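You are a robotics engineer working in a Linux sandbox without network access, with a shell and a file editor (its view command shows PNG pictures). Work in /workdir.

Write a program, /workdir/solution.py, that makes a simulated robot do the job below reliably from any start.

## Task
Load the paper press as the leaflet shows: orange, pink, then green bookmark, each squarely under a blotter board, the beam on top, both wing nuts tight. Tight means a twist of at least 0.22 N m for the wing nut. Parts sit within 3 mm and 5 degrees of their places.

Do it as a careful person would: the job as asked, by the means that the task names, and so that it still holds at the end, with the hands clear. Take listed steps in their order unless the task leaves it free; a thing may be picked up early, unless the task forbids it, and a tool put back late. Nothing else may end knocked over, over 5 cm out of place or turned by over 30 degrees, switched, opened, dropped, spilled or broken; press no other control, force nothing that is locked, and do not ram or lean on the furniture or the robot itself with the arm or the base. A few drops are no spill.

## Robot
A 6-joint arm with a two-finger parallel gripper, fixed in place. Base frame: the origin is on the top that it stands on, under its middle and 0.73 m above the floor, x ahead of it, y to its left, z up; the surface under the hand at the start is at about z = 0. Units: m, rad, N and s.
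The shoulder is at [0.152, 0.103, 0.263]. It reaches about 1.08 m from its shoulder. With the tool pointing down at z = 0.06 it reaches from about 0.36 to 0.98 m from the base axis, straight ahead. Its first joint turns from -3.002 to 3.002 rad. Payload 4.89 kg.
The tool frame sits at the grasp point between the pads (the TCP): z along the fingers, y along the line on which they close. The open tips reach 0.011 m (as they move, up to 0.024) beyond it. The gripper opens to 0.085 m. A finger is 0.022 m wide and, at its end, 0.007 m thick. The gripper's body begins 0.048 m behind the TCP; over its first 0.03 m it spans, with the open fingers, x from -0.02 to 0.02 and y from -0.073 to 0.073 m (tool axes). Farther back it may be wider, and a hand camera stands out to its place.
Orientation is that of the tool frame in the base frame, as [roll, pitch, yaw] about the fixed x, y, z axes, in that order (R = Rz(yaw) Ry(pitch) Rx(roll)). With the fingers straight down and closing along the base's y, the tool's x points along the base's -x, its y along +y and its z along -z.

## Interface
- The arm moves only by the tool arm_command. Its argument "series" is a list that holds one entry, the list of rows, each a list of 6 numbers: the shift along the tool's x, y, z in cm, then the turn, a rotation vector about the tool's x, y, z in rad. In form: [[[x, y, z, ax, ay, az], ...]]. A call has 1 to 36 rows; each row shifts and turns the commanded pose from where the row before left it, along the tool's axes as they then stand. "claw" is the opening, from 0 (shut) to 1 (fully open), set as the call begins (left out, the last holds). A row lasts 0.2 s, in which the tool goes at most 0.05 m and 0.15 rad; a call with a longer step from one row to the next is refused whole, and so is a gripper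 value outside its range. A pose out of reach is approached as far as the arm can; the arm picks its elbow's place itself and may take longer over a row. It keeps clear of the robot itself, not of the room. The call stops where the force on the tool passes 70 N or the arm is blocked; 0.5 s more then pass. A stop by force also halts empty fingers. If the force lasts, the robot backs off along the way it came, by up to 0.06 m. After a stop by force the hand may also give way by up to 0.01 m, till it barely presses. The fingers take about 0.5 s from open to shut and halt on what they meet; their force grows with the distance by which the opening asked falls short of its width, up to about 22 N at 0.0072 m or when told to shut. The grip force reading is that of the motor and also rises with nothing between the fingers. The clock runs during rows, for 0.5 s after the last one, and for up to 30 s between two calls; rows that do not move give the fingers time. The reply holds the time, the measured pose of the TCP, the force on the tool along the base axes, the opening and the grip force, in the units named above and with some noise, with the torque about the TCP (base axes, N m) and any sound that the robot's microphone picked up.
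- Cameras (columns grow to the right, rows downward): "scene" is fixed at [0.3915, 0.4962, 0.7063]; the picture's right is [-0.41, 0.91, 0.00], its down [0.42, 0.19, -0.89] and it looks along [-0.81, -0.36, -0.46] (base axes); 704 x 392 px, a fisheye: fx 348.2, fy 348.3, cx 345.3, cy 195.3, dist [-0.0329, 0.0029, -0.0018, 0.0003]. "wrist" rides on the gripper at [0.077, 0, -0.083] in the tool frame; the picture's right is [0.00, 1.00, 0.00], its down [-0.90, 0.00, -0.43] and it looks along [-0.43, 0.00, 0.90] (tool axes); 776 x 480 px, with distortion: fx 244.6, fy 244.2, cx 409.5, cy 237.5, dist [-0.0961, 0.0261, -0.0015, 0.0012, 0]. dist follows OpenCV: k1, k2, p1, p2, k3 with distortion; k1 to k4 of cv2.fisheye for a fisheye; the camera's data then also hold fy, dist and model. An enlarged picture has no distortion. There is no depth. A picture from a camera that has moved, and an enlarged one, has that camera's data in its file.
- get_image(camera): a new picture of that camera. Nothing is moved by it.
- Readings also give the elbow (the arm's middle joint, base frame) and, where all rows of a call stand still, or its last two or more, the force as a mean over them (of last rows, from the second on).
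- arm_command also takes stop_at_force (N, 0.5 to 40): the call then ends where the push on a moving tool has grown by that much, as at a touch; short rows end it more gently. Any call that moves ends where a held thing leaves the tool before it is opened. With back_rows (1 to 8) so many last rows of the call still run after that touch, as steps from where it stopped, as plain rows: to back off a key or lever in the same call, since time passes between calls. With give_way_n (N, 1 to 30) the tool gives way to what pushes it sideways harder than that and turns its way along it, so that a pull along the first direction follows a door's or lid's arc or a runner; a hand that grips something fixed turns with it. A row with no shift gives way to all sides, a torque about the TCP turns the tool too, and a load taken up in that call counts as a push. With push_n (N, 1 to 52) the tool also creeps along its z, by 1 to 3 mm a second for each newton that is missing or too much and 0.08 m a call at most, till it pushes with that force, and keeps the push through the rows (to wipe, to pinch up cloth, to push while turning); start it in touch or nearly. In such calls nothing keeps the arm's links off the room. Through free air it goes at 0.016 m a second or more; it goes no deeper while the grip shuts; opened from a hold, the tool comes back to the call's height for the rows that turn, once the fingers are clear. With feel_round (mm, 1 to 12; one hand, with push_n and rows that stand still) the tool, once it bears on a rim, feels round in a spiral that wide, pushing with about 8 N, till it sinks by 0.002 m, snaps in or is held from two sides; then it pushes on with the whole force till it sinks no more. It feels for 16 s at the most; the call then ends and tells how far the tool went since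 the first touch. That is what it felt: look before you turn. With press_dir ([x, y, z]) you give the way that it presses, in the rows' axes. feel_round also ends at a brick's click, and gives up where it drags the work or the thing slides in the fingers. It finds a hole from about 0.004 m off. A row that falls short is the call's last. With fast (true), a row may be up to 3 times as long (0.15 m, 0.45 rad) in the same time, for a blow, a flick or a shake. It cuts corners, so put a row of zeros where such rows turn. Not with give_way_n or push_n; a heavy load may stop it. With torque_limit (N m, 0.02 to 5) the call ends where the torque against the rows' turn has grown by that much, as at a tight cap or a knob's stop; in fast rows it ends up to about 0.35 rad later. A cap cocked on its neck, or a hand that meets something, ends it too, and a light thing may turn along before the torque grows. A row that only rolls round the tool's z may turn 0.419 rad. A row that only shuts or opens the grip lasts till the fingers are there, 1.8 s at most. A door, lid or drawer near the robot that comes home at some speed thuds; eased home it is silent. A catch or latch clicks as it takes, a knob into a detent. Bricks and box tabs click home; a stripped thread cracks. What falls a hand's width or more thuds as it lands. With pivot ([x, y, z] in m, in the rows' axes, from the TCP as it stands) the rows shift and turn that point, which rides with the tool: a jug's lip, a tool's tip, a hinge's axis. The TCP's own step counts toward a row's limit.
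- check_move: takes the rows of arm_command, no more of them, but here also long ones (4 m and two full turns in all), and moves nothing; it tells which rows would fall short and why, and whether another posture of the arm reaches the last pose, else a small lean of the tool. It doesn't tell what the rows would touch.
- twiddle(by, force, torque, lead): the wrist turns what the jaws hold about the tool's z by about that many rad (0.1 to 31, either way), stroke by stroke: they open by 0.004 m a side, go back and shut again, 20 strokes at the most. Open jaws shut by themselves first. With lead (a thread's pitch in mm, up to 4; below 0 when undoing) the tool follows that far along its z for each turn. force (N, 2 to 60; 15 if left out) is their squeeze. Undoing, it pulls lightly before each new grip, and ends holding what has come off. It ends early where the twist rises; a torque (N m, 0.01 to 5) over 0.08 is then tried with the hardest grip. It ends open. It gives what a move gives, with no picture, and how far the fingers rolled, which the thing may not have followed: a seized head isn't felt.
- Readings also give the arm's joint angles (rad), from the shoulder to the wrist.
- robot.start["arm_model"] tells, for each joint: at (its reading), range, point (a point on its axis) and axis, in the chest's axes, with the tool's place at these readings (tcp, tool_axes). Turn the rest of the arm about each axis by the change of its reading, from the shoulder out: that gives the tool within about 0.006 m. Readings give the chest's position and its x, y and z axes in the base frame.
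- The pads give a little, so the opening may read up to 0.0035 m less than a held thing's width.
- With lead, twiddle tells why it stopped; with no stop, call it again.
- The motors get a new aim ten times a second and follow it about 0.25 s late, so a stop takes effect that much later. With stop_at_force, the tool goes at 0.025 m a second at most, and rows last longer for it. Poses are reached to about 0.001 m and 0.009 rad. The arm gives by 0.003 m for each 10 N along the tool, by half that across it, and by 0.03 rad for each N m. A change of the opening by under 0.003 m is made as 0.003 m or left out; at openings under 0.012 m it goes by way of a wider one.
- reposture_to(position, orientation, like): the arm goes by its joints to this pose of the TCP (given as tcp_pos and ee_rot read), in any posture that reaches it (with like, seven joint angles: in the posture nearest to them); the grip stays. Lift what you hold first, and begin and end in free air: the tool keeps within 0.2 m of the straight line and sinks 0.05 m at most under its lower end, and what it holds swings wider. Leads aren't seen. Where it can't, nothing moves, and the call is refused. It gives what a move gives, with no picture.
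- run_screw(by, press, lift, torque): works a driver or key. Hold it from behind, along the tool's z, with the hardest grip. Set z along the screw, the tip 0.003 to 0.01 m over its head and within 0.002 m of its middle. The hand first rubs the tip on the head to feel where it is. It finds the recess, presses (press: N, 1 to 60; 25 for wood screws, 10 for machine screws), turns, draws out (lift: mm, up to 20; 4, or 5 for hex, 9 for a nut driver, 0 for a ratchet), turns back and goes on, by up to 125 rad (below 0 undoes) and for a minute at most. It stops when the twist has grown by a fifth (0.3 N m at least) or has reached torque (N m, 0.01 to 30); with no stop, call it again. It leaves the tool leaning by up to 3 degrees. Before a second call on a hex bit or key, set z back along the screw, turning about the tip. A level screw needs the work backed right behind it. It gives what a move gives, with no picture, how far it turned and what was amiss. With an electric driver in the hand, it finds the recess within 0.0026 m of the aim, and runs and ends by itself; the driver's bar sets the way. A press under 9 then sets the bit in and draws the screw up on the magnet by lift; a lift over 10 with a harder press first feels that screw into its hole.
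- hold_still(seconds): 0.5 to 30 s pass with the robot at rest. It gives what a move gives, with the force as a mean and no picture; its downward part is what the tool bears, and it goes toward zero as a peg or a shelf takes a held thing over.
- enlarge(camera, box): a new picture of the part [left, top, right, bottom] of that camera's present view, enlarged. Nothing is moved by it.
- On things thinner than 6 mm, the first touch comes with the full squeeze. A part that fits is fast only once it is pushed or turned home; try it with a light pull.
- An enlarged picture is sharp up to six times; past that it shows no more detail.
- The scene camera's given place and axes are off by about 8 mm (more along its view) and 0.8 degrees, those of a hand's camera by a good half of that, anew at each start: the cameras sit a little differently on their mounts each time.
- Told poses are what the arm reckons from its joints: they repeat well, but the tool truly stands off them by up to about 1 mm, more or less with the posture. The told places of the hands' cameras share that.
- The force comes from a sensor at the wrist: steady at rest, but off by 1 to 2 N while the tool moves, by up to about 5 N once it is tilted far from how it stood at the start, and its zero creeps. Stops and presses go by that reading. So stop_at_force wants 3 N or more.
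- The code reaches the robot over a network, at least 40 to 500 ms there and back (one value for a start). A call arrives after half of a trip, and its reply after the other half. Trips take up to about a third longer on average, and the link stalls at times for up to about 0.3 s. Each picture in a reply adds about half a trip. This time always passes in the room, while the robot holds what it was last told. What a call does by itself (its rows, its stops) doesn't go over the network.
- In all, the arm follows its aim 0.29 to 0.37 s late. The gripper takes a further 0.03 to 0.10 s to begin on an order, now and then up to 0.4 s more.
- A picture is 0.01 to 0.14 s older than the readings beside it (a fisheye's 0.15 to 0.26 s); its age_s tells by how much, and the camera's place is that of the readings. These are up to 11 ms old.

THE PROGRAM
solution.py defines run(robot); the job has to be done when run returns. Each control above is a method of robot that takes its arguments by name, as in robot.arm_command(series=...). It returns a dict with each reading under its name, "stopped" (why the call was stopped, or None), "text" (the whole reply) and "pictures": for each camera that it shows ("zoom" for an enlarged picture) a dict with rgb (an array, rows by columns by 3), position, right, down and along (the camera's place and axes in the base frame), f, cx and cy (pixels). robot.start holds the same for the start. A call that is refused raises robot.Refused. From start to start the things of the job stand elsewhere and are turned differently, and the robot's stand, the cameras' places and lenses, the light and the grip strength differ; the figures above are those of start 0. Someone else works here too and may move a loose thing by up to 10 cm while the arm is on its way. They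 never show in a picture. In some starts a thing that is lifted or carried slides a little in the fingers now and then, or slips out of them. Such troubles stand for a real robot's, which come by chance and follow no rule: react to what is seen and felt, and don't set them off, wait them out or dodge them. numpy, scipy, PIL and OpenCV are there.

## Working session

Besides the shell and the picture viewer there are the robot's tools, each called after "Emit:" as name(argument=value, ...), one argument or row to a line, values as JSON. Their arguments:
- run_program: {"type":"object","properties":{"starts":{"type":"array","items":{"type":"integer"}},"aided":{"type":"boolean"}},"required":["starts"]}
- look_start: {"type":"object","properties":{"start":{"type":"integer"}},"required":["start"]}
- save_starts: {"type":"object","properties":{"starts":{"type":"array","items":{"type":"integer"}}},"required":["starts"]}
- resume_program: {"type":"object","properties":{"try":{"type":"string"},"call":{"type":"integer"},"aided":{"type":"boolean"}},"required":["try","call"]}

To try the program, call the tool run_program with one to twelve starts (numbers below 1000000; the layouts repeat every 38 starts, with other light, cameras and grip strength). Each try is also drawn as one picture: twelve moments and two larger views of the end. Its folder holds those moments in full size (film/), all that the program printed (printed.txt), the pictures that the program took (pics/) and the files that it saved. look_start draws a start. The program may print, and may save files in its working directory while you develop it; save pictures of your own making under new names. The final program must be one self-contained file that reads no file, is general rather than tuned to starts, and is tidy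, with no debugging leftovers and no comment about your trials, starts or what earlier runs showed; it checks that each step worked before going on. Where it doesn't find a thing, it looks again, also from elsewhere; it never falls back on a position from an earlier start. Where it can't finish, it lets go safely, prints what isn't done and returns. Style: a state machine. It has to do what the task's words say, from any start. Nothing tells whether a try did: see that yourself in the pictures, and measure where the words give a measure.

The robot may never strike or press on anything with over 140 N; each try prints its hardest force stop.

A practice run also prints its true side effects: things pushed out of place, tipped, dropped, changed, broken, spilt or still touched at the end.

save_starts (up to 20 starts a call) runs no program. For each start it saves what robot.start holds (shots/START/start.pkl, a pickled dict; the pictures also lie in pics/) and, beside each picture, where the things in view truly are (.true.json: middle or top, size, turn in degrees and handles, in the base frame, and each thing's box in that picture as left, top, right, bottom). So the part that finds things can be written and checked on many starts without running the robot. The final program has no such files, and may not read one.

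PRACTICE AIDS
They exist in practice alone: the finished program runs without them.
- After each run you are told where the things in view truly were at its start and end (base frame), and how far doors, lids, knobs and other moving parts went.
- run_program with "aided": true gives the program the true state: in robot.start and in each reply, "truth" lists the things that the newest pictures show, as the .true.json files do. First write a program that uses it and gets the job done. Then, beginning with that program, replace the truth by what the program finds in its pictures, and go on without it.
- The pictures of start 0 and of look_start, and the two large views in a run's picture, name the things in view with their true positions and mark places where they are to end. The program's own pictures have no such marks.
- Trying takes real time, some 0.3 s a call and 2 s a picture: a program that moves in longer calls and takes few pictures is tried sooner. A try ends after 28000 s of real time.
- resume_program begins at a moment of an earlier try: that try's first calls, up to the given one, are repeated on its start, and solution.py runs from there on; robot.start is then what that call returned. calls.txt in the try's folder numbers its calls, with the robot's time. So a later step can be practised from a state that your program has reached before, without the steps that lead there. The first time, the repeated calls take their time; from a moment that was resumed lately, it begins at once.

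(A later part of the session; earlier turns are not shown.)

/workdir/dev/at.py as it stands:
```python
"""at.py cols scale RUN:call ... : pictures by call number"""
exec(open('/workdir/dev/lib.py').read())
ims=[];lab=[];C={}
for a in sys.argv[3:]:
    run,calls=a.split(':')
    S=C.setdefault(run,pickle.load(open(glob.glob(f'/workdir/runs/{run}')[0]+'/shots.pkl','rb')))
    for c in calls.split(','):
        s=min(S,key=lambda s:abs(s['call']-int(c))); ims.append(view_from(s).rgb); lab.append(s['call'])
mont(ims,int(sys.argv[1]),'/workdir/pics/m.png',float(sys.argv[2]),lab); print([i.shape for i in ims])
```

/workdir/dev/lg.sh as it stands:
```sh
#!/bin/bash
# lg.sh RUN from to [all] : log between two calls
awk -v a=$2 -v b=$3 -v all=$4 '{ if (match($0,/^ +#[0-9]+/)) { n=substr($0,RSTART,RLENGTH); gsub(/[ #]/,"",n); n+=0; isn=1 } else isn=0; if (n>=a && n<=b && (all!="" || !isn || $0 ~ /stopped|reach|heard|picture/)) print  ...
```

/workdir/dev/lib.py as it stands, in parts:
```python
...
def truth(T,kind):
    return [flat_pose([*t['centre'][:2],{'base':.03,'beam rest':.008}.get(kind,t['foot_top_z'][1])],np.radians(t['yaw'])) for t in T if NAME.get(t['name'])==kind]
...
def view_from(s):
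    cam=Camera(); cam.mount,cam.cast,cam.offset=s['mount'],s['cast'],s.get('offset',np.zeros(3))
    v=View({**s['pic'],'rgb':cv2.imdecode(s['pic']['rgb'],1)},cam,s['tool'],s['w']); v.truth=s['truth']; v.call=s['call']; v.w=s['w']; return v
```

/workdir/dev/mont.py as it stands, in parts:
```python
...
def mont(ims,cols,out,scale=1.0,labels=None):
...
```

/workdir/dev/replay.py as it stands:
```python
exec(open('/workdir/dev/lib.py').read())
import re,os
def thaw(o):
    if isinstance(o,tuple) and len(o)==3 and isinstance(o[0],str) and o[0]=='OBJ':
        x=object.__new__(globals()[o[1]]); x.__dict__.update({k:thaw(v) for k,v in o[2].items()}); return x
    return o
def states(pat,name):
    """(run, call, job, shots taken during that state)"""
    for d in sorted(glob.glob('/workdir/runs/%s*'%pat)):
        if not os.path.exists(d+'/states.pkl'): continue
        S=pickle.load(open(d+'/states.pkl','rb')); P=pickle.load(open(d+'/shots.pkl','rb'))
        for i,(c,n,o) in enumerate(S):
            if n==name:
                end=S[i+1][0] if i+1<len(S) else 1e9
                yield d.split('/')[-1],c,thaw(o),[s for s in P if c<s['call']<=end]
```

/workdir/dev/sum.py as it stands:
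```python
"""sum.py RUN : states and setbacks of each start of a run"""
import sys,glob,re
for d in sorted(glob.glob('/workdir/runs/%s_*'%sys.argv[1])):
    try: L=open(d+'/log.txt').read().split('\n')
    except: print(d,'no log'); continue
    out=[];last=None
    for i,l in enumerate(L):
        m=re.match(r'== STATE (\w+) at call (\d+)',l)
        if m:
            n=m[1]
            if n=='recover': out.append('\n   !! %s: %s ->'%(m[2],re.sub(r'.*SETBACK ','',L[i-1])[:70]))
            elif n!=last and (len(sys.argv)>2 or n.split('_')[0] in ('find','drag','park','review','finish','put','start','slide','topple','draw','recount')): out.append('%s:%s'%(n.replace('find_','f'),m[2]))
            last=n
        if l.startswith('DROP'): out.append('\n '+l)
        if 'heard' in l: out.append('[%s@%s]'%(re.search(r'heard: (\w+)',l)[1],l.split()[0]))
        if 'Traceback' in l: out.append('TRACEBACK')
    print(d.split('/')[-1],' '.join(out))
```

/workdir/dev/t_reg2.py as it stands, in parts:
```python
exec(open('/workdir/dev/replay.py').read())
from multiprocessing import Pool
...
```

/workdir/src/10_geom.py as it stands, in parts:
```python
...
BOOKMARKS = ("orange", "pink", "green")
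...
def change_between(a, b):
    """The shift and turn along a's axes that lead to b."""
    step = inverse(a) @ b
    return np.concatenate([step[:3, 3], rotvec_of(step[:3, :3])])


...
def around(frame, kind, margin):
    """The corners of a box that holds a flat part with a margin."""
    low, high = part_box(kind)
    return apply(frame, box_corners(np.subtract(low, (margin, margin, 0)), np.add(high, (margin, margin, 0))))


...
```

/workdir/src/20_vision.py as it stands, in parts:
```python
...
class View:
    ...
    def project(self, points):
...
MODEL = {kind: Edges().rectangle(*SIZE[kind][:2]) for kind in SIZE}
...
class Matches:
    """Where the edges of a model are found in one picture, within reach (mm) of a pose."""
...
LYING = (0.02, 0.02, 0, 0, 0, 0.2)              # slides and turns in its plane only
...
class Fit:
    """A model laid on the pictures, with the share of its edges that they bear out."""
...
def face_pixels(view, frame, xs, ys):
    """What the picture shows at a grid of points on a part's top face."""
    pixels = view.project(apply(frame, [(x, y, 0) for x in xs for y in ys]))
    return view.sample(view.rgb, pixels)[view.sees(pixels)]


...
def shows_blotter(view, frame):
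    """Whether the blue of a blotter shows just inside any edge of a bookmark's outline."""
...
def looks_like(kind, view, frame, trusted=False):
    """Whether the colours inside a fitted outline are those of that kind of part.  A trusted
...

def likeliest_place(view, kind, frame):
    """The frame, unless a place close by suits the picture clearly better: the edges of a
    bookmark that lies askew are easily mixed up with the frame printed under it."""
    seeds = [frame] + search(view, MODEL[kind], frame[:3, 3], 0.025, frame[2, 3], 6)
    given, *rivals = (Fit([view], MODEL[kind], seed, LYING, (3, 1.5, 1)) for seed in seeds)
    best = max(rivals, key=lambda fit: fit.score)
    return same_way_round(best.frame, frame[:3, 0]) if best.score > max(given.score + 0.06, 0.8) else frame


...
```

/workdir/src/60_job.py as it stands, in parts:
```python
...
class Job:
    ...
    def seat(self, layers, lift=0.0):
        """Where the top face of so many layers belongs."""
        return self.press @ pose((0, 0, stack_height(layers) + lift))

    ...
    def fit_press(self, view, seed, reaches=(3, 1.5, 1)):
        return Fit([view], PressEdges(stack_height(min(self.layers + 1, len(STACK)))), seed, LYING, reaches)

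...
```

Emit:
run_program(
  starts=[39,49,64,116,120,122,123,124,127,129,130,133],
  aided=true,
)

```text
start 39: the program ran to its end; ended at 984 s after 607 calls; force stops 0; side effects: none; picture: runs/044_start39/film.png
truly, at the start (base frame, m): press base middle [0.241, -0.544, 0.046], turned -92.0 degrees; orange bookmark middle [0.317, -0.272, 0.017], turned -94.0 degrees; blotter board middle [0.227, -0.818, 0.02], turned -87.0 degrees; pink bookmark middle [0.399, -0.278, 0.017], turned -94.0 degrees; blotter board middle [0.309, -0.814, 0.02], turned -87.0 degrees; green bookmark middle [0.235, -0.266, 0.017], turned -94.0 degrees; blotter board middle [0.391, -0.811, 0.02], turned -87.0 degrees; press beam middle [0.415, -0.53, 0.017], turned -90.0 degrees; press leaflet middle [0.556, -0.534, 0.133], turned -89.0 degrees; bookmark rest middle [0.317, -0.272, 0.008], turned -94.0 degrees; beam rest middle [0.385, -0.53, 0.008], turned -90.0 degrees
truly, at the end (base frame, m): press base middle [0.241, -0.543, 0.046], turned -92.0 degrees; blotter board middle [0.241, -0.543, 0.035], turned -92.0 degrees; blotter board middle [0.241, -0.543, 0.045], turned -92.0 degrees; blotter board middle [0.242, -0.543, 0.055], turned -93.0 degrees; press beam middle [0.242, -0.543, 0.068], turned -92.0 degrees; wing nut middle [0.237, -0.64, 0.088], turned 91.0 degrees; wing nut middle [0.245, -0.446, 0.088], turned 150.0 degrees; beam rest middle [0.385, -0.53, 0.008], turned -90.0 degrees; bookmark rest middle [0.317, -0.272, 0.008], turned -94.0 degrees; blotter rest middle [0.309, -0.814, 0.008], turned -87.0 degrees; press leaflet middle [0.556, -0.534, 0.133], turned -89.0 degrees
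Setback: the orange bookmark does not lie in its place
Setback: the orange bookmark does not lie in its place
Setback: the green bookmark does not lie in its place
Setback: the green bookmark does not lie in its place
Setback: the green bookmark does not lie in its place
Setback: the green bookmark does not lie in its place
The press is loaded and both wing nuts are tight.

start 49: the program ran to its end; ended at 1010 s after 551 calls; force stops 0; side effects: none; picture: runs/044_start49/film.png
truly, at the start (base frame, m): press base middle [0.256, -0.44, 0.046], turned -89.0 degrees; orange bookmark middle [0.294, -0.173, 0.017], turned -95.0 degrees; blotter board middle [0.22, -0.727, 0.02], turned -86.0 degrees; pink bookmark middle [0.376, -0.181, 0.017], turned -95.0 degrees; blotter board middle [0.301, -0.722, 0.02], turned -86.0 degrees; green bookmark middle [0.212, -0.166, 0.017], turned -95.0 degrees; blotter board middle [0.383, -0.716, 0.02], turned -86.0 degrees; press beam middle [0.419, -0.428, 0.017], turned -87.0 degrees; wing nut middle [0.136, -0.447, 0.009], turned 53.0 degrees; wing nut middle [0.07, -0.492, 0.009], turned -33.0 degrees; beam rest middle [0.389, -0.429, 0.008], turned -87.0 degrees; press leaflet middle [0.563, -0.434, 0.133], turned -90.0 degrees; bookmark rest middle [0.294, -0.173, 0.008], turned -95.0 degrees; blotter rest middle [0.301, -0.722, 0.008], turned -86.0 degrees
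truly, at the end (base frame, m): press base middle [0.256, -0.438, 0.046], turned -89.0 degrees; blotter board middle [0.256, -0.438, 0.035], turned -89.0 degrees; blotter board middle [0.256, -0.438, 0.045], turned -89.0 degrees; blotter board middle [0.256, -0.438, 0.055], turned -89.0 degrees; press beam middle [0.256, -0.438, 0.068], turned -90.0 degrees; wing nut middle [0.255, -0.341, 0.088], turned 126.0 degrees; wing nut middle [0.257, -0.535, 0.088], turned 91.0 degrees; beam rest middle [0.389, -0.429, 0.008], turned -87.0 degrees; bookmark rest middle [0.294, -0.173, 0.008], turned -95.0 degrees; press leaflet middle [0.563, -0.434, 0.133], turned -90.0 degrees; blotter rest middle [0.301, -0.722, 0.008], turned -86.0 degrees
Setback: the fingers did not get a wing nut
The press is loaded and both wing nuts are tight.

start 64: the program ran to its end; ended at 820 s after 504 calls; force stops 0; side effects: none; picture: runs/044_start64/film.png
truly, at the start (base frame, m): press base middle [0.251, -0.594, 0.046], turned -92.0 degrees; orange bookmark middle [0.303, -0.323, 0.017], turned -110.0 degrees; blotter board middle [0.239, -0.858, 0.02], turned -86.0 degrees; pink bookmark middle [0.38, -0.351, 0.017], turned -110.0 degrees; blotter board middle [0.321, -0.852, 0.02], turned -86.0 degrees; green bookmark middle [0.226, -0.295, 0.017], turned -110.0 degrees; blotter board middle [0.403, -0.847, 0.02], turned -86.0 degrees; press beam middle [0.415, -0.58, 0.017], turned -90.0 degrees; wing nut middle [0.344, -0.542, 0.017], turned -86.0 degrees; wing nut middle [0.352, -0.655, 0.017], turned 14.0 degrees; beam rest middle [0.385, -0.58, 0.008], turned -90.0 degrees; bookmark rest middle [0.303, -0.323, 0.008], turned -110.0 degrees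; press leaflet middle [0.563, -0.605, 0.133], turned -90.0 degrees; blotter rest middle [0.321, -0.852, 0.008], turned -86.0 degrees
truly, at the end (base frame, m): press base middle [0.251, -0.593, 0.046], turned -92.0 degrees; blotter board middle [0.251, -0.593, 0.056], turned -92.0 degrees; blotter board middle [0.251, -0.593, 0.046], turned -92.0 degrees; blotter board middle [0.251, -0.593, 0.036], turned -92.0 degrees; press beam middle [0.251, -0.593, 0.069], turned -92.0 degrees; wing nut middle [0.254, -0.496, 0.089], turned -67.0 degrees; wing nut middle [0.247, -0.69, 0.089], turned -86.0 degrees; beam rest middle [0.385, -0.58, 0.008], turned -90.0 degrees; bookmark rest middle [0.303, -0.323, 0.008], turned -110.0 degrees; blotter rest middle [0.321, -0.852, 0.008], turned -86.0 degrees; press leaflet middle [0.563, -0.605, 0.133], turned -90.0 degrees
The press is loaded and both wing nuts are tight.

start 116: the program ran to its end; ended at 1040 s after 583 calls; force stops 0; side effects: none; picture: runs/044_start116/film.png
truly, at the start (base frame, m): press base middle [0.245, -0.53, 0.046], turned -90.0 degrees; orange bookmark middle [0.292, -0.28, 0.017], turned -91.0 degrees; blotter board middle [0.215, -0.817, 0.02], turned -83.0 degrees; pink bookmark middle [0.374, -0.281, 0.017], turned -91.0 degrees; blotter board middle [0.296, -0.808, 0.02], turned -83.0 degrees; green bookmark middle [0.21, -0.278, 0.017], turned -91.0 degrees; blotter board middle [0.378, -0.798, 0.02], turned -83.0 degrees; press beam middle [0.415, -0.53, 0.017], turned -90.0 degrees; wing nut middle [0.333, -0.402, 0.009], turned 52.0 degrees; wing nut middle [0.302, -0.628, 0.009], turned 91.0 degrees; bookmark rest middle [0.292, -0.28, 0.008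], turned -91.0 degrees
truly, at the end (base frame, m): press base middle [0.245, -0.528, 0.046], turned -90.0 degrees; blotter board middle [0.246, -0.528, 0.056], turned -90.0 degrees; blotter board middle [0.246, -0.528, 0.046], turned -90.0 degrees; blotter board middle [0.246, -0.528, 0.036], turned -90.0 degrees; press beam middle [0.246, -0.529, 0.069], turned -90.0 degrees; wing nut middle [0.245, -0.625, 0.089], turned 38.0 degrees; wing nut middle [0.246, -0.431, 0.089], turned 108.0 degrees; beam rest middle [0.385, -0.53, 0.008], turned -90.0 degrees; bookmark rest middle [0.292, -0.28, 0.008], turned -91.0 degrees; blotter rest middle [0.297, -0.808, 0.008], turned -83.0 degrees; press leaflet middle [0.56, -0.55, 0.133], turned -91.0 degrees
Setback: the wing nut hangs askew in the fingers
Setback: the held part slipped out of the fingers
Setback: the held part slipped out of the fingers
The press is loaded and both wing nuts are tight.

start 120: the program ran to its end; ended at 960 s after 502 calls; force stops 0; side effects: none; picture: runs/044_start120/film.png
truly, at the start (base frame, m): press base middle [0.245, -0.48, 0.046], turned -90.0 degrees; orange bookmark middle [0.319, -0.24, 0.017], turned -98.0 degrees; blotter board middle [0.241, -0.762, 0.02], turned -92.0 degrees; pink bookmark middle [0.4, -0.251, 0.017], turned -98.0 degrees; blotter board middle [0.323, -0.765, 0.02], turned -92.0 degrees; green bookmark middle [0.238, -0.229, 0.017], turned -98.0 degrees; blotter board middle [0.405, -0.768, 0.02], turned -92.0 degrees; press beam middle [0.415, -0.48, 0.017], turned -90.0 degrees; wing nut middle [0.119, -0.385, 0.009], turned 102.0 degrees; wing nut middle [0.34, -0.585, 0.017], turned 150.0 degrees; beam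 rest middle [0.385, -0.48, 0.008], turned -90.0 degrees; blotter rest middle [0.323, -0.765, 0.008], turned -92.0 degrees; press leaflet middle [0.571, -0.458, 0.133], turned -92.0 degrees
truly, at the end (base frame, m): press base middle [0.245, -0.478, 0.046], turned -90.0 degrees; blotter board middle [0.245, -0.478, 0.035], turned -90.0 degrees; blotter board middle [0.245, -0.478, 0.045], turned -90.0 degrees; blotter board middle [0.245, -0.478, 0.055], turned -90.0 degrees; press beam middle [0.246, -0.479, 0.068], turned -90.0 degrees; wing nut middle [0.245, -0.381, 0.088], turned 120.0 degrees; wing nut middle [0.245, -0.575, 0.088], turned 95.0 degrees; beam rest middle [0.385, -0.48, 0.008], turned -90.0 degrees; bookmark rest middle [0.319, -0.24, 0.008], turned -98.0 degrees; blotter rest middle [0.323, -0.765, 0.008], turned -92.0 degrees; press leaflet middle [0.571, -0.458, 0.133], turned -92.0 degrees
The press is loaded and both wing nuts are tight.

start 122: the program ran to its end; ended at 990 s after 547 calls; force stops 0; side effects: none; picture: runs/044_start122/film.png
truly, at the start (base frame, m): press base middle [0.248, -0.485, 0.046], turned -92.0 degrees; orange bookmark middle [0.324, -0.231, 0.017], turned -86.0 degrees; blotter board middle [0.234, -0.772, 0.02], turned -92.0 degrees; pink bookmark middle [0.406, -0.224, 0.017], turned -86.0 degrees; blotter board middle [0.316, -0.774, 0.02], turned -92.0 degrees; green bookmark middle [0.242, -0.237, 0.017], turned -86.0 degrees; blotter board middle [0.398, -0.777, 0.02], turned -92.0 degrees; press beam middle [0.415, -0.48, 0.017], turned -90.0 degrees; wing nut middle [0.338, -0.615, 0.009], turned -55.0 degrees; wing nut middle [0.111, -0.535, 0.009], turned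 155.0 degrees; press leaflet middle [0.568, -0.453, 0.133], turned -92.0 degrees; beam rest middle [0.385, -0.48, 0.008], turned -90.0 degrees; bookmark rest middle [0.324, -0.231, 0.008], turned -86.0 degrees
truly, at the end (base frame, m): press base middle [0.248, -0.484, 0.046], turned -92.0 degrees; blotter board middle [0.248, -0.485, 0.035], turned -92.0 degrees; blotter board middle [0.248, -0.484, 0.045], turned -92.0 degrees; blotter board middle [0.248, -0.484, 0.055], turned -92.0 degrees; press beam middle [0.249, -0.484, 0.068], turned -92.0 degrees; wing nut middle [0.244, -0.581, 0.088], turned 90.0 degrees; wing nut middle [0.251, -0.387, 0.088], turned 142.0 degrees; beam rest middle [0.385, -0.48, 0.008], turned -90.0 degrees; bookmark rest middle [0.324, -0.231, 0.008], turned -86.0 degrees; press leaflet middle [0.568, -0.453, 0.133], turned -92.0 degrees; blotter rest middle [0.316, -0.774, 0.008], turned -92.0 degrees
Setback: the held part slipped out of the fingers
Setback: the held part slipped out of the fingers
The press is loaded and both wing nuts are tight.

start 123: the program ran to its end; ended at 1197 s after 630 calls; force stops 0; side effects: none; picture: runs/044_start123/film.png
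truly, at the start (base frame, m): press base middle [0.245, -0.53, 0.046], turned -90.0 degrees; orange bookmark middle [0.289, -0.285, 0.017], turned -87.0 degrees; blotter board middle [0.238, -0.793, 0.02], turned -96.0 degrees; pink bookmark middle [0.371, -0.28, 0.017], turned -87.0 degrees; blotter board middle [0.319, -0.802, 0.02], turned -96.0 degrees; green bookmark middle [0.207, -0.289, 0.017], turned -87.0 degrees; blotter board middle [0.401, -0.811, 0.02], turned -96.0 degrees; press beam middle [0.417, -0.508, 0.017], turned -87.0 degrees; wing nut middle [0.137, -0.475, 0.009], turned -80.0 degrees; wing nut middle [0.325, -0.525, 0.009], turned 121.0 degrees; beam rest middle [0.387, -0.51, 0.008], turned -87.0 degrees; press leaflet middle [0.565, -0.518, 0.133], turned -91.0 degrees; bookmark rest middle [0.289, -0.285, 0.008], turned -87.0 degrees; blotter rest middle [0.319, -0.802, 0.008], turned -96.0 degrees
truly, at the end (base frame, m): press base middle [0.259, -0.527, 0.046], turned -96.0 degrees; blotter board middle [0.26, -0.528, 0.036], turned -96.0 degrees; blotter board middle [0.259, -0.528, 0.048], turned -96.0 degrees; green bookmark middle [0.245, -0.489, 0.041], turned -86.0 degrees; blotter board middle [0.401, -0.811, 0.02], turned -96.0 degrees; press beam middle [0.421, -0.508, 0.017], turned -87.0 degrees; wing nut middle [0.06, -0.526, 0.011], turned -178.0 degrees; wing nut middle [0.059, -0.608, 0.011], turned 160.0 degrees; beam rest middle [0.391, -0.51, 0.008], turned -87.0 degrees; press leaflet middle [0.565, -0.518, 0.133], turned -91.0 degrees; bookmark rest middle [0.285, -0.285, 0.008], turned -87.0 degrees; blotter rest middle [0.319, -0.802, 0.008], turned -96.0 degrees
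Setback: the held part slipped out of the fingers
Setback: the held part slipped out of the fingers
Setback: the held part slipped out of the fingers
Setback: the pink bookmark does not lie in its place
Setback: the green bookmark was not found
Setback: the green bookmark was not found
Setback: the green bookmark was not found
Setback: the green bookmark was not found
Setback: the green bookmark was not found
Setback: the green bookmark was not found
Setback: the green bookmark was not found
Setback: the green bookmark was not found
Setback: the green bookmark was not found
Setback: the green bookmark was not found
Setback: the green bookmark was not found
Setback: the green bookmark was not found
Setback: the green bookmark was not found
Setback: the green bookmark was not found
Setback: the green bookmark was not found
Setback: the green bookmark was not found
Setback: the green bookmark was not found
Setback: the green bookmark was not found
Setback: the green bookmark was not found
Setback: the green bookmark was not found
Setback: the green bookmark was not found
Setback: the green bookmark was not found
Setback: the green bookmark was not found
Setback: the green bookmark was not found
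Setback: the green bookmark was not found
Not done: lay the green bookmark, lay the blotter board, lay the beam, put a wing nut on its stud, put a wing nut on its stud, tighten the wing nuts

start 124: the program ran to its end; ended at 922 s after 538 calls; force stops 0; side effects: none; picture: runs/044_start124/film.png
truly, at the start (base frame, m): press base middle [0.245, -0.53, 0.046], turned -90.0 degrees; orange bookmark middle [0.315, -0.277, 0.017], turned -88.0 degrees; blotter board middle [0.208, -0.797, 0.02], turned -101.0 degrees; pink bookmark middle [0.397, -0.274, 0.017], turned -88.0 degrees; blotter board middle [0.288, -0.813, 0.02], turned -101.0 degrees; green bookmark middle [0.233, -0.28, 0.017], turned -88.0 degrees; blotter board middle [0.369, -0.829, 0.02], turned -101.0 degrees; press beam middle [0.415, -0.53, 0.017], turned -90.0 degrees; wing nut middle [0.36, -0.385, 0.009], turned 4.0 degrees; wing nut middle [0.332, -0.633, 0.017], turned 14.0 degrees; beam rest middle [0.385, -0.53, 0.008], turned -90.0 degrees; press leaflet middle [0.557, -0.526, 0.133], turned -90.0 degrees; bookmark rest middle [0.315, -0.277, 0.008], turned -88.0 degrees; blotter rest middle [0.288, -0.813, 0.008], turned -101.0 degrees
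truly, at the end (base frame, m): press base middle [0.245, -0.529, 0.046], turned -90.0 degrees; blotter board middle [0.246, -0.529, 0.035], turned -90.0 degrees; blotter board middle [0.246, -0.529, 0.045], turned -90.0 degrees; blotter board middle [0.246, -0.529, 0.055], turned -90.0 degrees; press beam middle [0.246, -0.53, 0.068], turned -90.0 degrees; wing nut middle [0.245, -0.432, 0.088], turned 151.0 degrees; wing nut middle [0.245, -0.626, 0.088], turned 92.0 degrees; beam rest middle [0.385, -0.53, 0.008], turned -90.0 degrees; bookmark rest middle [0.315, -0.277, 0.008], turned -88.0 degrees; blotter rest middle [0.288, -0.813, 0.008], turned -101.0 degrees; press leaflet middle [0.557, -0.526, 0.133], turned -90.0 degrees
Setback: the fingers did not get a wing nut
The press is loaded and both wing nuts are tight.

start 127: the program ran to its end; ended at 1113 s after 532 calls; force stops 0; side effects: none; picture: runs/044_start127/film.png
truly, at the start (base frame, m): press base middle [0.249, -0.483, 0.046], turned -91.0 degrees; orange bookmark middle [0.302, -0.22, 0.017], turned -85.0 degrees; blotter board middle [0.239, -0.741, 0.02], turned -89.0 degrees; pink bookmark middle [0.383, -0.213, 0.017], turned -85.0 degrees; blotter board middle [0.321, -0.739, 0.02], turned -89.0 degrees; green bookmark middle [0.22, -0.227, 0.017], turned -85.0 degrees; blotter board middle [0.403, -0.737, 0.02], turned -89.0 degrees; press beam middle [0.415, -0.467, 0.017], turned -92.0 degrees; wing nut middle [0.354, -0.465, 0.017], turned -107.0 degrees; wing nut middle [0.347, -0.541, 0.017], turned 91.0 degrees; press leaflet middle [0.566, -0.498, 0.133], turned -92.0 degrees; bookmark rest middle [0.302, -0.22, 0.008], turned -85.0 degrees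; beam rest middle [0.385, -0.466, 0.008], turned -92.0 degrees
truly, at the end (base frame, m): press base middle [0.247, -0.481, 0.046], turned -91.0 degrees; blotter board middle [0.248, -0.482, 0.055], turned -91.0 degrees; blotter board middle [0.247, -0.482, 0.035], turned -91.0 degrees; blotter board middle [0.248, -0.482, 0.045], turned -91.0 degrees; press beam middle [0.248, -0.481, 0.068], turned -91.0 degrees; wing nut middle [0.249, -0.384, 0.088], turned 141.0 degrees; wing nut middle [0.246, -0.578, 0.088], turned -77.0 degrees; beam rest middle [0.385, -0.466, 0.008], turned -92.0 degrees; bookmark rest middle [0.302, -0.22, 0.008], turned -85.0 degrees; blotter rest middle [0.321, -0.739, 0.008], turned -89.0 degrees; press leaflet middle [0.566, -0.498, 0.133], turned -92.0 degrees
Setback: the held part slipped out of the fingers
The press is loaded and both wing nuts are tight.

start 129: the program ran to its end; ended at 806 s after 499 calls; force stops 0; side effects: none; picture: runs/044_start129/film.png
truly, at the start (base frame, m): press base middle [0.245, -0.53, 0.046], turned -90.0 degrees; orange bookmark middle [0.301, -0.274, 0.017], turned -92.0 degrees; blotter board middle [0.234, -0.808, 0.02], turned -88.0 degrees; pink bookmark middle [0.383, -0.278, 0.017], turned -92.0 degrees; blotter board middle [0.316, -0.805, 0.02], turned -88.0 degrees; green bookmark middle [0.22, -0.271, 0.017], turned -92.0 degrees; blotter board middle [0.397, -0.802, 0.02], turned -88.0 degrees; press beam middle [0.419, -0.53, 0.017], turned -95.0 degrees; wing nut middle [0.337, -0.544, 0.017], turned -89.0 degrees; wing nut middle [0.127, -0.7, 0.009], turned 166.0 degrees; blotter rest middle [0.316, -0.805, 0.008], turned -88.0 degrees
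truly, at the end (base frame, m): press base middle [0.244, -0.529, 0.046], turned -90.0 degrees; blotter board middle [0.245, -0.529, 0.056], turned -90.0 degrees; blotter board middle [0.245, -0.53, 0.046], turned -90.0 degrees; blotter board middle [0.244, -0.529, 0.036], turned -89.0 degrees; press beam middle [0.245, -0.529, 0.069], turned -90.0 degrees; wing nut middle [0.245, -0.626, 0.089], turned -77.0 degrees; wing nut middle [0.244, -0.432, 0.089], turned -67.0 degrees; beam rest middle [0.389, -0.528, 0.008], turned -95.0 degrees; bookmark rest middle [0.301, -0.274, 0.008], turned -92.0 degrees; blotter rest middle [0.316, -0.805, 0.008], turned -88.0 degrees; press leaflet middle [0.566, -0.525, 0.133], turned -90.0 degrees
The press is loaded and both wing nuts are tight.

start 130: the program ran to its end; ended at 986 s after 559 calls; force stops 0; side effects: none; picture: runs/044_start130/film.png
truly, at the start (base frame, m): press base middle [0.245, -0.43, 0.046], turned -90.0 degrees; orange bookmark middle [0.322, -0.186, 0.017], turned -88.0 degrees; blotter board middle [0.234, -0.731, 0.02], turned -91.0 degrees; pink bookmark middle [0.404, -0.183, 0.017], turned -88.0 degrees; blotter board middle [0.316, -0.732, 0.02], turned -91.0 degrees; green bookmark middle [0.24, -0.189, 0.017], turned -88.0 degrees; blotter board middle [0.398, -0.733, 0.02], turned -91.0 degrees; press beam middle [0.416, -0.446, 0.017], turned -95.0 degrees; wing nut middle [0.139, -0.496, 0.009], turned -105.0 degrees; wing nut middle [0.147, -0.394, 0.009], turned -32.0 degrees; bookmark rest middle [0.322, -0.186, 0.008], turned -88.0 degrees; press leaflet middle [0.569, -0.423, 0.133], turned -90.0 degrees; beam rest middle [0.386, -0.443, 0.008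], turned -95.0 degrees
truly, at the end (base frame, m): press base middle [0.245, -0.429, 0.046], turned -90.0 degrees; blotter board middle [0.245, -0.428, 0.045], turned -90.0 degrees; blotter board middle [0.245, -0.429, 0.035], turned -90.0 degrees; blotter board middle [0.245, -0.429, 0.055], turned -90.0 degrees; press beam middle [0.245, -0.43, 0.068], turned -90.0 degrees; wing nut middle [0.245, -0.526, 0.088], turned -72.0 degrees; wing nut middle [0.245, -0.332, 0.088], turned 144.0 degrees; beam rest middle [0.386, -0.443, 0.008], turned -95.0 degrees; bookmark rest middle [0.322, -0.186, 0.008], turned -88.0 degrees; press leaflet middle [0.569, -0.423, 0.133], turned -90.0 degrees; blotter rest middle [0.316, -0.732, 0.008], turned -91.0 degrees
Setback: the fingers did not get a wing nut
Setback: the held part slipped out of the fingers
The press is loaded and both wing nuts are tight.

start 133: the program ran to its end; ended at 815 s after 499 calls; force stops 0; side effects: none; picture: runs/044_start133/film.png
truly, at the start (base frame, m): press base middle [0.245, -0.53, 0.046], turned -90.0 degrees; orange bookmark middle [0.297, -0.274, 0.017], turned -99.0 degrees; blotter board middle [0.233, -0.825, 0.02], turned -93.0 degrees; pink bookmark middle [0.378, -0.287, 0.017], turned -99.0 degrees; blotter board middle [0.315, -0.829, 0.02], turned -93.0 degrees; green bookmark middle [0.216, -0.261, 0.017], turned -99.0 degrees; blotter board middle [0.397, -0.833, 0.02], turned -93.0 degrees; press beam middle [0.415, -0.53, 0.017], turned -90.0 degrees; wing nut middle [0.34, -0.396, 0.011], turned -19.0 degrees; wing nut middle [0.358, -0.557, 0.017], turned 69.0 degrees; bookmark rest middle [0.297, -0.274, 0.008], turned -99.0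 degrees; press leaflet middle [0.563, -0.547, 0.133], turned -89.0 degrees; orange t-shirt middle [0.301, 0.053, 0.036], its own corners (two of the hem, then the upper outer ends) [[0.305, -0.026, 0.005], [0.297, 0.046, 0.005], [0.399, 0.102, 0.005], [0.224, -0.002, 0.005]], the middle of its top edge [0.324, 0.137, 0.009], 21% lying open; shirt basket middle [0.31, 0.05, 0.043], turned 0.0 degrees; beam rest middle [0.385, -0.53, 0.008], turned -90.0 degrees
truly, at the end (base frame, m): press base middle [0.244, -0.529, 0.046], turned -90.0 degrees; blotter board middle [0.245, -0.529, 0.045], turned -90.0 degrees; blotter board middle [0.244, -0.529, 0.035], turned -90.0 degrees; blotter board middle [0.245, -0.529, 0.055], turned -90.0 degrees; press beam middle [0.245, -0.529, 0.068], turned -90.0 degrees; wing nut middle [0.245, -0.626, 0.088], turned 111.0 degrees; wing nut middle [0.244, -0.432, 0.088], turned 144.0 degrees; beam rest middle [0.385, -0.53, 0.008], turned -90.0 degrees; bookmark rest middle [0.297, -0.274, 0.008], turned -99.0 degrees; press leaflet middle [0.563, -0.547, 0.133], turned -89.0 degrees; blotter rest middle [0.315, -0.829, 0.008], turned -93.0 degrees
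The press is loaded and both wing nuts are tight.
```

```bash
cd /workdir; python dev/sum.py 044 | grep -A14 -E "start(39|123) " | cut -c1-220 | head -40; dev/lg.sh 044_start123 255 345 | grep -v -E "picture|^> (release|recover)|< release|way_clear" | cut -c1-150 | head -120
```

```text
044_start123 fpress:0 fnut:26 park_nut:39 fnut:46 park_nut:68 
   !! 70: the held part slipped out of the fingers -> fnut:72 park_nut:95 fnut:102 fpart:108 fpart:135 fpart:160 
   !! 175: the held part slipped out of the fingers -> fpart:177 
   !! 192: the held part slipped out of the fingers -> fpart:194 
   !! 234: the pink bookmark does not lie in its place -> fpart:236 slide_part:245 fpart:253 fpart:280 recount:288 
   !! 290: the green bookmark was not found -> fpart:292 recount:302 
   !! 304: the green bookmark was not found -> fpart:306 recount:316 
   !! 318: the green bookmark was not found -> fpart:320 recount:330 
   !! 332: the green bookmark was not found -> fpart:334 recount:344 
   !! 346: the green bookmark was not found -> fpart:348 recount:358 
   !! 360: the green bookmark was not found -> fpart:362 recount:372 
   !! 374: the green bookmark was not found -> fpart:376 recount:386 
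   !! 388: the green bookmark was not found -> fpart:390 recount:400 
   !! 402: the green bookmark was not found -> fpart:404 recount:414 
   !! 416: the green bookmark was not found -> fpart:418 recount:428 
--
044_start39 fpress:0 fnut:26 park_nut:40 fnut:47 park_nut:66 fnut:73 fpart:79 
   !! 104: the orange bookmark does not lie in its place -> fpart:106 slide_part:115 
   !! 123: the orange bookmark does not lie in its place -> fpart:125 slide_part:141 fpart:149 fpart:173 fpart:195 fpart:224 
   !! 247: the green bookmark does not lie in its place -> fpart:249 slide_part:253 
   !! 261: the green bookmark does not lie in its place -> fpart:263 slide_part:267 
   !! 275: the green bookmark does not lie in its place -> fpart:277 slide_part:281 
   !! 290: the green bookmark does not lie in its place -> fpart:292 slide_part:296 fpart:304 fpart:341 fnut:366 start_nut:379 fnut:456 start_nut:469 finish:606
044_start49 fpress:0 fnut:26 park_nut:40 fnut:47 park_nut:66 fnut:73 fpart:79 fpart:105 fpart:132 fpart:154 fpart:185 fpart:220 fpart:249 fnut:273 start_nut:286 fnut:361 
   !! 375: the fingers did not get a wing nut -> fnut:393 start_nut:413 finish:550
044_start64 fpress:0 fnut:26 park_nut:39 fnut:46 park_nut:66 fnut:73 park_nut:87 fnut:94 fpart:100 fpart:125 fpart:151 fpart:173 fpart:198 fpart:222 fpart:246 fnut:274 start_nut:287 fnut:365 start_nut:378 finish:503
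 < find_parts [(319.5 -800.1 25.7|0.4 -0.3 83.6) (401.1 -810.5 23.8|0.0 0.0 83.6)]  (4.8s)
> inspect board (319.5 -800.1 25.7|0.4 -0.3 83.6)
 < inspect (319.6 -801.6 23.6|0.4 -0.3 83.6)  (0.2s)
 < find_part take_part  (5.1s)
== STATE take_part at call 259
> take_part
 < measure_held 0.0010 (0.9 0.0 12.8|-0.2 -0.6 0.1) (0.1s)
 < take_part carry_part  (0.1s)
== STATE carry_part at call 266
> carry_part
> carry (155.4 -515.6 65.8|0.0 0.0 83.8)
 < carry None  (0.0s)
 < is_outlined True  (0.0s)
 < press_is_unchanged True  (0.1s)
 < measure_held 0.0001 (0.8 0.0 12.8|-0.3 -0.6 0.1) (0.1s)
 < carry_part lay_part  (0.2s)
== STATE lay_part at call 270
> lay_part
> thread_part
> align 0.0540 [0. 0. 0.] (155.1 -517.2 124.6|0.7 -0.4 84.2) (259.7 -527.8 124.6|0.7 -0.3 83.9)
 < measure_held 0.0001 (0.8 0.1 12.8|-0.3 -0.6 0.1) (0.0s)
 < align None  (0.1s)
 < measure_held 0.0002 (0.8 -0.0 12.8|-0.4 -0.6 0.1) (0.1s)
 < thread_part None  (0.1s)
 #276 t396.0 (259.8 -528.4 64.0|0.6 -0.3 84.1) w56.0 g24.1 F[-0.1 -0.5  0.5] Tz0.010 q6 0.23 stopped in row 13: FORCE
 < lay_part check_layer  (0.1s)
== STATE check_layer at call 278
> check_layer
 < check_press View (259.5 -527.2 29.8|0.0 0.0 83.8) (0.1s)
 < is_outlined True  (0.0s)
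 < is_seated True  (0.0s)
 < check_layer choose  (0.1s)
== STATE find_part at call 280
> find_part
 < find_parts []  (2.3s)
 < find_parts []  (2.0s)
 < find_parts []  (2.3s)
 < find_parts []  (2.0s)
 < find_parts []  (2.0s)
 < find_part recount  (10.8s)
== STATE recount at call 288
> recount
 < check_press View (259.6 -526.8 29.8|0.0 0.0 83.8) (0.1s)
 ! recount SETBACK the green bookmark was not found
== STATE recover at call 290
 < recover choose  (0.0s)
== STATE find_part at call 292
> find_part
 < find_parts []  (2.2s)
 < find_parts []  (2.5s)
 < find_parts []  (1.9s)
 < find_parts []  (2.2s)
 < find_parts []  (2.0s)
 < find_part recount  (11.0s)
== STATE recount at call 302
> recount
 < check_press View (259.7 -526.9 29.8|0.0 0.0 83.8) (0.1s)
 ! recount SETBACK the green bookmark was not found
== STATE recover at call 304
 < recover choose  (0.0s)
== STATE find_part at call 306
> find_part
 < find_parts []  (2.2s)
 < find_parts []  (2.2s)
 < find_parts []  (2.3s)
 < find_parts []  (2.5s)
 < find_parts []  (2.1s)
 < find_part recount  (11.7s)
== STATE recount at call 316
> recount
 < check_press View (259.8 -527.1 29.8|0.0 0.0 83.8) (0.1s)
 ! recount SETBACK the green bookmark was not found
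== STATE recover at call 318
 < recover choose  (0.0s)
== STATE find_part at call 320
> find_part
 < find_parts []  (2.1s)
 < find_parts []  (2.2s)
 < find_parts []  (2.1s)
 < find_parts []  (2.8s)
 < find_parts []  (2.3s)
 < find_part recount  (11.8s)
== STATE recount at call 330
> recount
 < check_press View (259.7 -527.0 29.8|0.0 0.0 83.8) (0.1s)
 ! recount SETBACK the green bookmark was not found
== STATE recover at call 332
 < recover choose  (0.0s)
== STATE find_part at call 334
> find_part
 < find_parts []  (1.0s)
 < find_parts []  (1.2s)
 < find_parts []  (1.8s)
 < find_parts []  (2.8s)
 < find_parts []  (2.8s)
 < find_part recount  (9.7s)
== STATE recount at call 344
> recount
```

```bash
cd /workdir && dev/lg.sh 044_start123 160 252 | grep -v -E "^> (release|recover)|< release|way_clear" | cut -c1-170 | head -110; python dev/at.py 3 0.6 044_start123:164,180,184,196,202,208,226,234,280
```

```text
 #160 picture 48
 < check_press View (245.6 -529.6 29.8|0.0 0.0 90.0) (0.1s)
 < is_outlined True  (0.0s)
 < is_seated True  (0.0s)
 < check_layer choose  (0.1s)
== STATE find_part at call 160
> find_part
 < find_parts [(372.0 -281.2 20.4|0.0 0.0 93.0)]  (2.3s)
> inspect pink (372.0 -281.2 20.4|0.0 0.0 93.0)
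 #162 picture 49
 #164 picture 50
 < inspect (371.4 -279.8 17.8|0.0 0.0 93.1)  (0.1s)
 < find_part take_part  (2.4s)
== STATE take_part at call 164
> take_part
 #173 picture 51
 < measure_held 0.0006 (-0.2 0.0 16.7|-0.2 -0.1 0.0) (0.1s)
 < take_part carry_part  (0.1s)
== STATE carry_part at call 173
> carry_part
> carry (140.6 -529.5 57.8|0.0 0.0 90.0)
 #175 t267.8 (141.2 -354.2 74.2|0.1 -0.3 90.2) w45.6 g0.0 F[0.3 0.  0. ] Tz0.000 q6 -0.16 stopped in row 8: the held thing left the tool
 ! carry SETBACK the held part slipped out of the fingers
 ! carry_part SETBACK the held part slipped out of the fingers
== STATE recover at call 175
 < recover choose  (0.0s)
== STATE find_part at call 177
> find_part
> inspect pink (141.3 -354.3 12.0|0.0 0.0 90.1)
 #179 picture 52
 #181 picture 53
 #182 picture 54
 < find_parts [(202.2 -329.8 20.4|0.0 0.0 90.3)]  (3.7s)
 #184 picture 55
 #186 picture 56
 < inspect (202.3 -329.7 19.9|0.0 0.0 90.3)  (4.3s)
 < find_part take_part  (4.3s)
== STATE take_part at call 186
> take_part
 #192 t288.4 (202.3 -329.7 53.2|-0.2 -0.2 90.2) w45.6 g0.1 F[ 0.1 -0.1 -0.5] Tz-0.010 q6 0.02 stopped in row 4: the held thing left the tool
 ! take_part SETBACK the held part slipped out of the fingers
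== STATE recover at call 192
 < recover choose  (0.0s)
== STATE find_part at call 194
> find_part
> inspect pink (201.9 -329.0 12.0|0.0 0.0 90.3)
 #196 picture 57
 #198 picture 58
 < inspect (202.6 -328.9 19.8|0.0 0.0 90.1)  (0.1s)
 < find_part take_part  (0.1s)
== STATE take_part at call 198
> take_part
 #206 picture 59
 < measure_held 0.0009 (-24.5 0.1 15.7|-0.1 0.2 0.2) (0.1s)
 < take_part carry_part  (0.1s)
== STATE carry_part at call 206
> carry_part
> carry (140.6 -529.5 57.8|0.0 0.0 90.0)
 < carry None  (0.0s)
 #209 picture 60
 < is_outlined True  (0.0s)
 < press_is_unchanged True  (0.1s)
 #210 picture 61
 < measure_held 0.0003 (-24.4 0.1 15.9|-0.1 0.2 0.1) (0.1s)
 < carry_part lay_part  (0.2s)
== STATE lay_part at call 210
> lay_part
> align 0.0080 [0 0 0] (245.5 -505.1 73.6|-0.1 0.3 90.1)
 #215 picture 62
 < measure_held 0.0096 (-24.2 1.2 17.8|-0.3 4.8 -2.7) (0.1s)
 #218 picture 63
 < measure_held 0.0036 (-25.1 0.9 16.5|-0.5 6.1 -2.4) (0.0s)
 #223 picture 64
 < measure_held 0.0005 (-25.5 0.6 16.4|-0.6 6.2 -2.3) (0.1s)
 < align None  (0.2s)
 #224 t321.1 (246.4 -503.3 61.8|-4.7 5.5 87.8) w52.4 g15.0 F[-5.5 -1.5  0. ] Tz0.350 q6 0.15 stopped in row 3: FORCE
 #225 t322.2 (246.3 -503.3 61.8|-4.4 5.2 87.8) w52.4 g15.3 F[-5.4 -2.2  0.6] Tz0.340 q6 0.15 stopped in row 3: FORCE
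 #226 t323.5 (246.4 -503.2 61.8|-4.8 5.4 87.8) w52.4 g15.0 F[-5.6 -1.8  0.6] Tz0.350 q6 0.15 stopped in row 3: FORCE
 #227 t324.8 (246.3 -503.3 61.7|-4.5 4.9 87.9) w52.4 g14.9 F[-2.4 -0.9  0.6] Tz0.160 q6 0.14 stopped in row 4: FORCE
 < lay_part check_layer  (0.3s)
== STATE check_layer at call 229
> check_layer
 #231 picture 65
> search_press
 #232 picture 66
 < search_press (259.8 -527.2 29.8|0.0 0.0 83.8)  (1.2s)
 #234 picture 67
 < check_press View (259.6 -526.9 29.8|0.0 0.0 83.8) (1.3s)
 < is_seated False  (0.0s)
 ! check_layer SETBACK the pink bookmark does not lie in its place
== STATE recover at call 234
 < recover choose  (0.0s)
== STATE find_part at call 236
> find_part
> inspect pink (259.6 -526.9 41.8|0.0 0.0 83.8)
 #238 picture 68
 #240 picture 69
 #241 picture 70
 < find_parts [(246.6 -529.4 44.3|0.0 0.0 91.4)]  (2.9s)
 #243 picture 71
 #245 picture 72
 < inspect (246.9 -529.6 44.0|0.0 0.0 91.3)  (3.6s)
 < find_part take_part  (3.6s)
== STATE take_part at call 245
> take_part
 < take_part slide_part  (0.0s)
== STATE slide_part at call 245
> slide_part
> shove (259.6 -526.9 44.0|0.0 0.0 83.8) [ 253. -528.   44.] 0.0850
> put_fingertips [ 253. -528.   36.] 3.1645 0.0850
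[(481, 776, 3), (481, 776, 3), (481, 776, 3), (481, 776, 3), (481, 776, 3), (481, 776, 3), (481, 776, 3), (481, 776, 3), (481, 776, 3)]
```

View /workdir/pics/m.png

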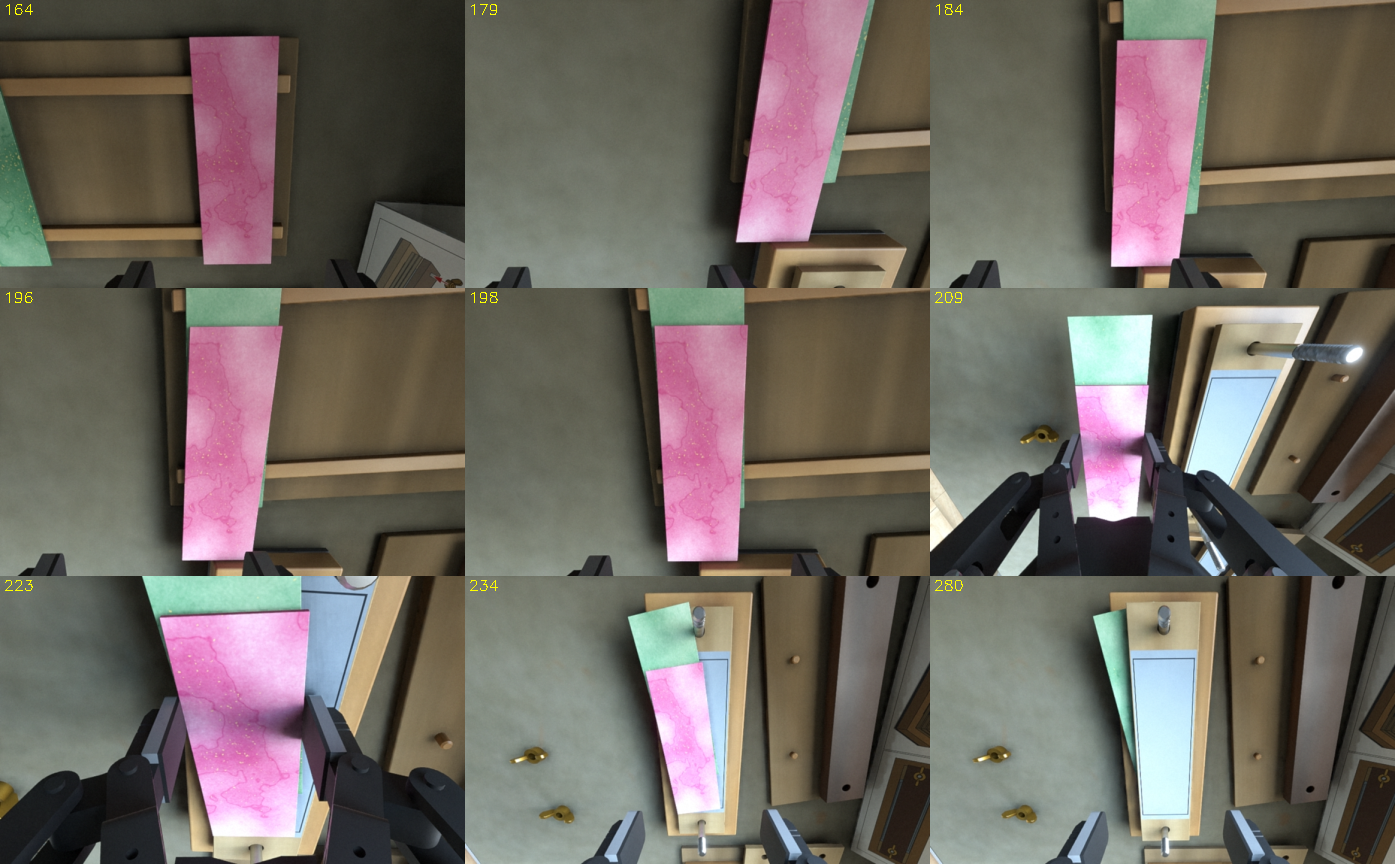

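```bash
cd /workdir && cat > dev/t_seat6.py <<'E'
exec(open('/workdir/dev/replay.py').read())
ims=[]
for run,c,job,P in states(sys.argv[1],'check_layer'):
    if job.kind not in BOOKMARKS: continue
    v=view_from(P[0]); job.press=job.fit_press(v,job.press).frame; kind=job.kind; seat=job.seat(job.layers+1)
    m=Matches(v,MODEL[kind],seat,2.4); sh=np.array([m.found[m.group==g].mean() for g in range(4)])
    f=Fit([v],MODEL[kind],seat,LYING,(3,1.5,1),0.8)
    tb=truth(v.truth,'base')[0]; tk=truth(v.truth,kind)[0]
    print(c,kind,'true',np.round((tk-tb)[:2,3]*1e3),'blotter',shows_blotter(v,seat),sh,'likeliest',np.round(change_between(seat,likeliest_place(v,kind,seat))[:2]*1e3,1),'fit %.2f'%f.score,np.round(change_between(seat,f.frame)[:2]*1e3,1),looks_like(kind,v,seat,True))
    p=v.project(around(seat,kind,0.012)); ims.append(np.clip(v.rgb,0,255).astype(np.uint8)[int(p[:,1].min()):int(p[:,1].min())+330,int(p[:,0].min()):int(p[:,0].min())+170])
mont(ims,9,'/workdir/pics/m.png',1.2)
E
python dev/t_seat6.py 044_start39
```

```text
102 orange true [ 0. -1.] blotter False [0.82 1.   0.5  1.  ] likeliest [0. 0.] fit 0.66 [0.1 0.1] True
121 orange true [ 0. -1.] blotter False [1.  1.  0.9 1. ] likeliest [0. 0.] fit 0.86 [-0.  -0.2] False
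147 orange true [0. 0.] blotter False [1.  1.  0.9 1. ] likeliest [0. 0.] fit 0.83 [0.2 0.1] True
193 pink true [ 0. -1.] blotter False [0.95 1.   1.   1.  ] likeliest [0. 0.] fit 0.69 [-0.6 -0.2] True
245 green true [0. 0.] blotter False [1.   0.91 0.3  1.  ] likeliest [0. 0.] fit 0.64 [-0.1  0. ] True
259 green true [0. 0.] blotter False [1.   0.86 0.3  1.  ] likeliest [0. 0.] fit 0.66 [-0.2  0.1] True
273 green true [ 0. -1.] blotter False [1.   0.91 0.4  1.  ] likeliest [0. 0.] fit 0.58 [-0.4 -0. ] True
288 green true [ 0. -1.] blotter False [1.   0.86 0.3  1.  ] likeliest [0. 0.] fit 0.70 [-0.5  0.2] True
302 green true [1. 0.] blotter False [0.95 1.   1.   1.  ] likeliest [0. 0.] fit 0.80 [-0.3 -0.4] True
```

View /workdir/pics/m.png

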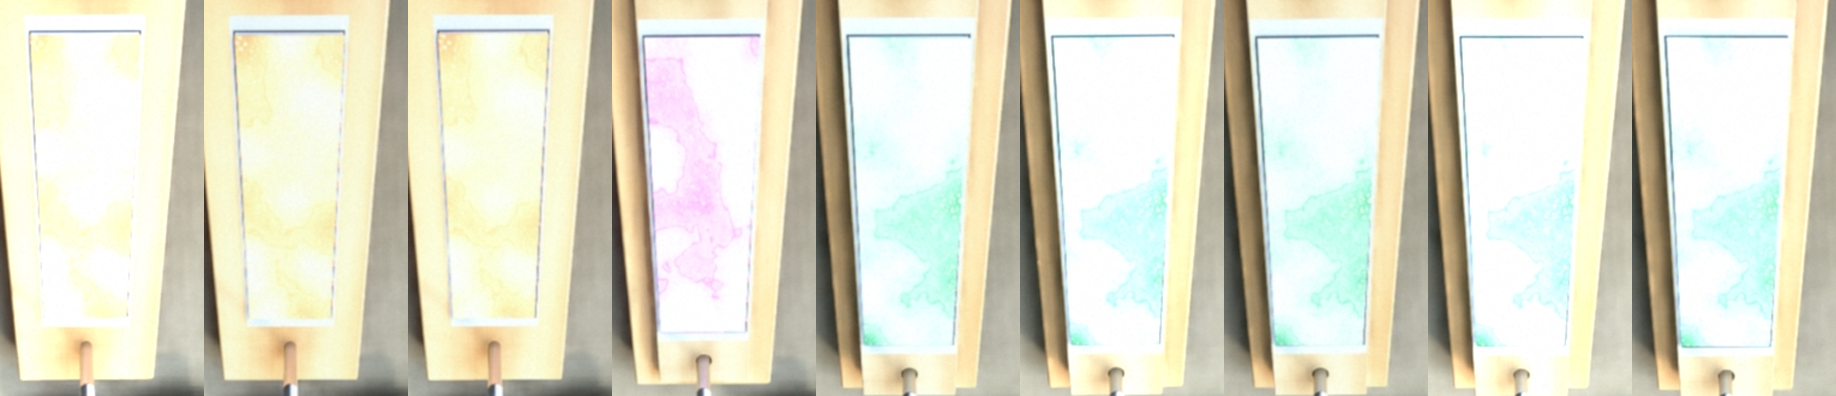

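```bash
cd /workdir && cat > dev/t_col3.py <<'E'
exec(open('/workdir/dev/replay.py').read())
for run,c,job,P in states('044_start39','check_layer'):
    if c not in (121,147,273): continue
    v=view_from(P[0]); job.press=job.fit_press(v,job.press).frame
    px=face_pixels(v,job.seat(job.layers+1),np.linspace(-0.068, 0.068, 15), np.linspace(-0.018, 0.018, 5))
    print(c,np.percentile(v.rgb.reshape(-1,3),99.5,0),np.round(px[np.argsort(px.min(1))][::8]).astype(int).tolist())
E
python dev/t_col3.py
```

```text
121 [251. 253. 244.] [[250, 241, 180], [249, 246, 193], [250, 250, 198], [249, 251, 208], [251, 254, 217], [249, 253, 223], [249, 253, 227], [247, 251, 231], [248, 252, 237], [248, 251, 243]]
147 [253. 255. 246.] [[250, 242, 180], [249, 249, 196], [251, 252, 200], [252, 255, 212], [251, 254, 219], [252, 255, 226], [250, 254, 229], [250, 254, 233], [252, 254, 240], [252, 255, 245]]
273 [252. 255. 255.] [[175, 251, 227], [195, 251, 237], [201, 254, 240], [228, 255, 253], [234, 254, 253], [238, 253, 253], [242, 255, 255], [247, 255, 255], [250, 255, 254], [252, 254, 255]]
```

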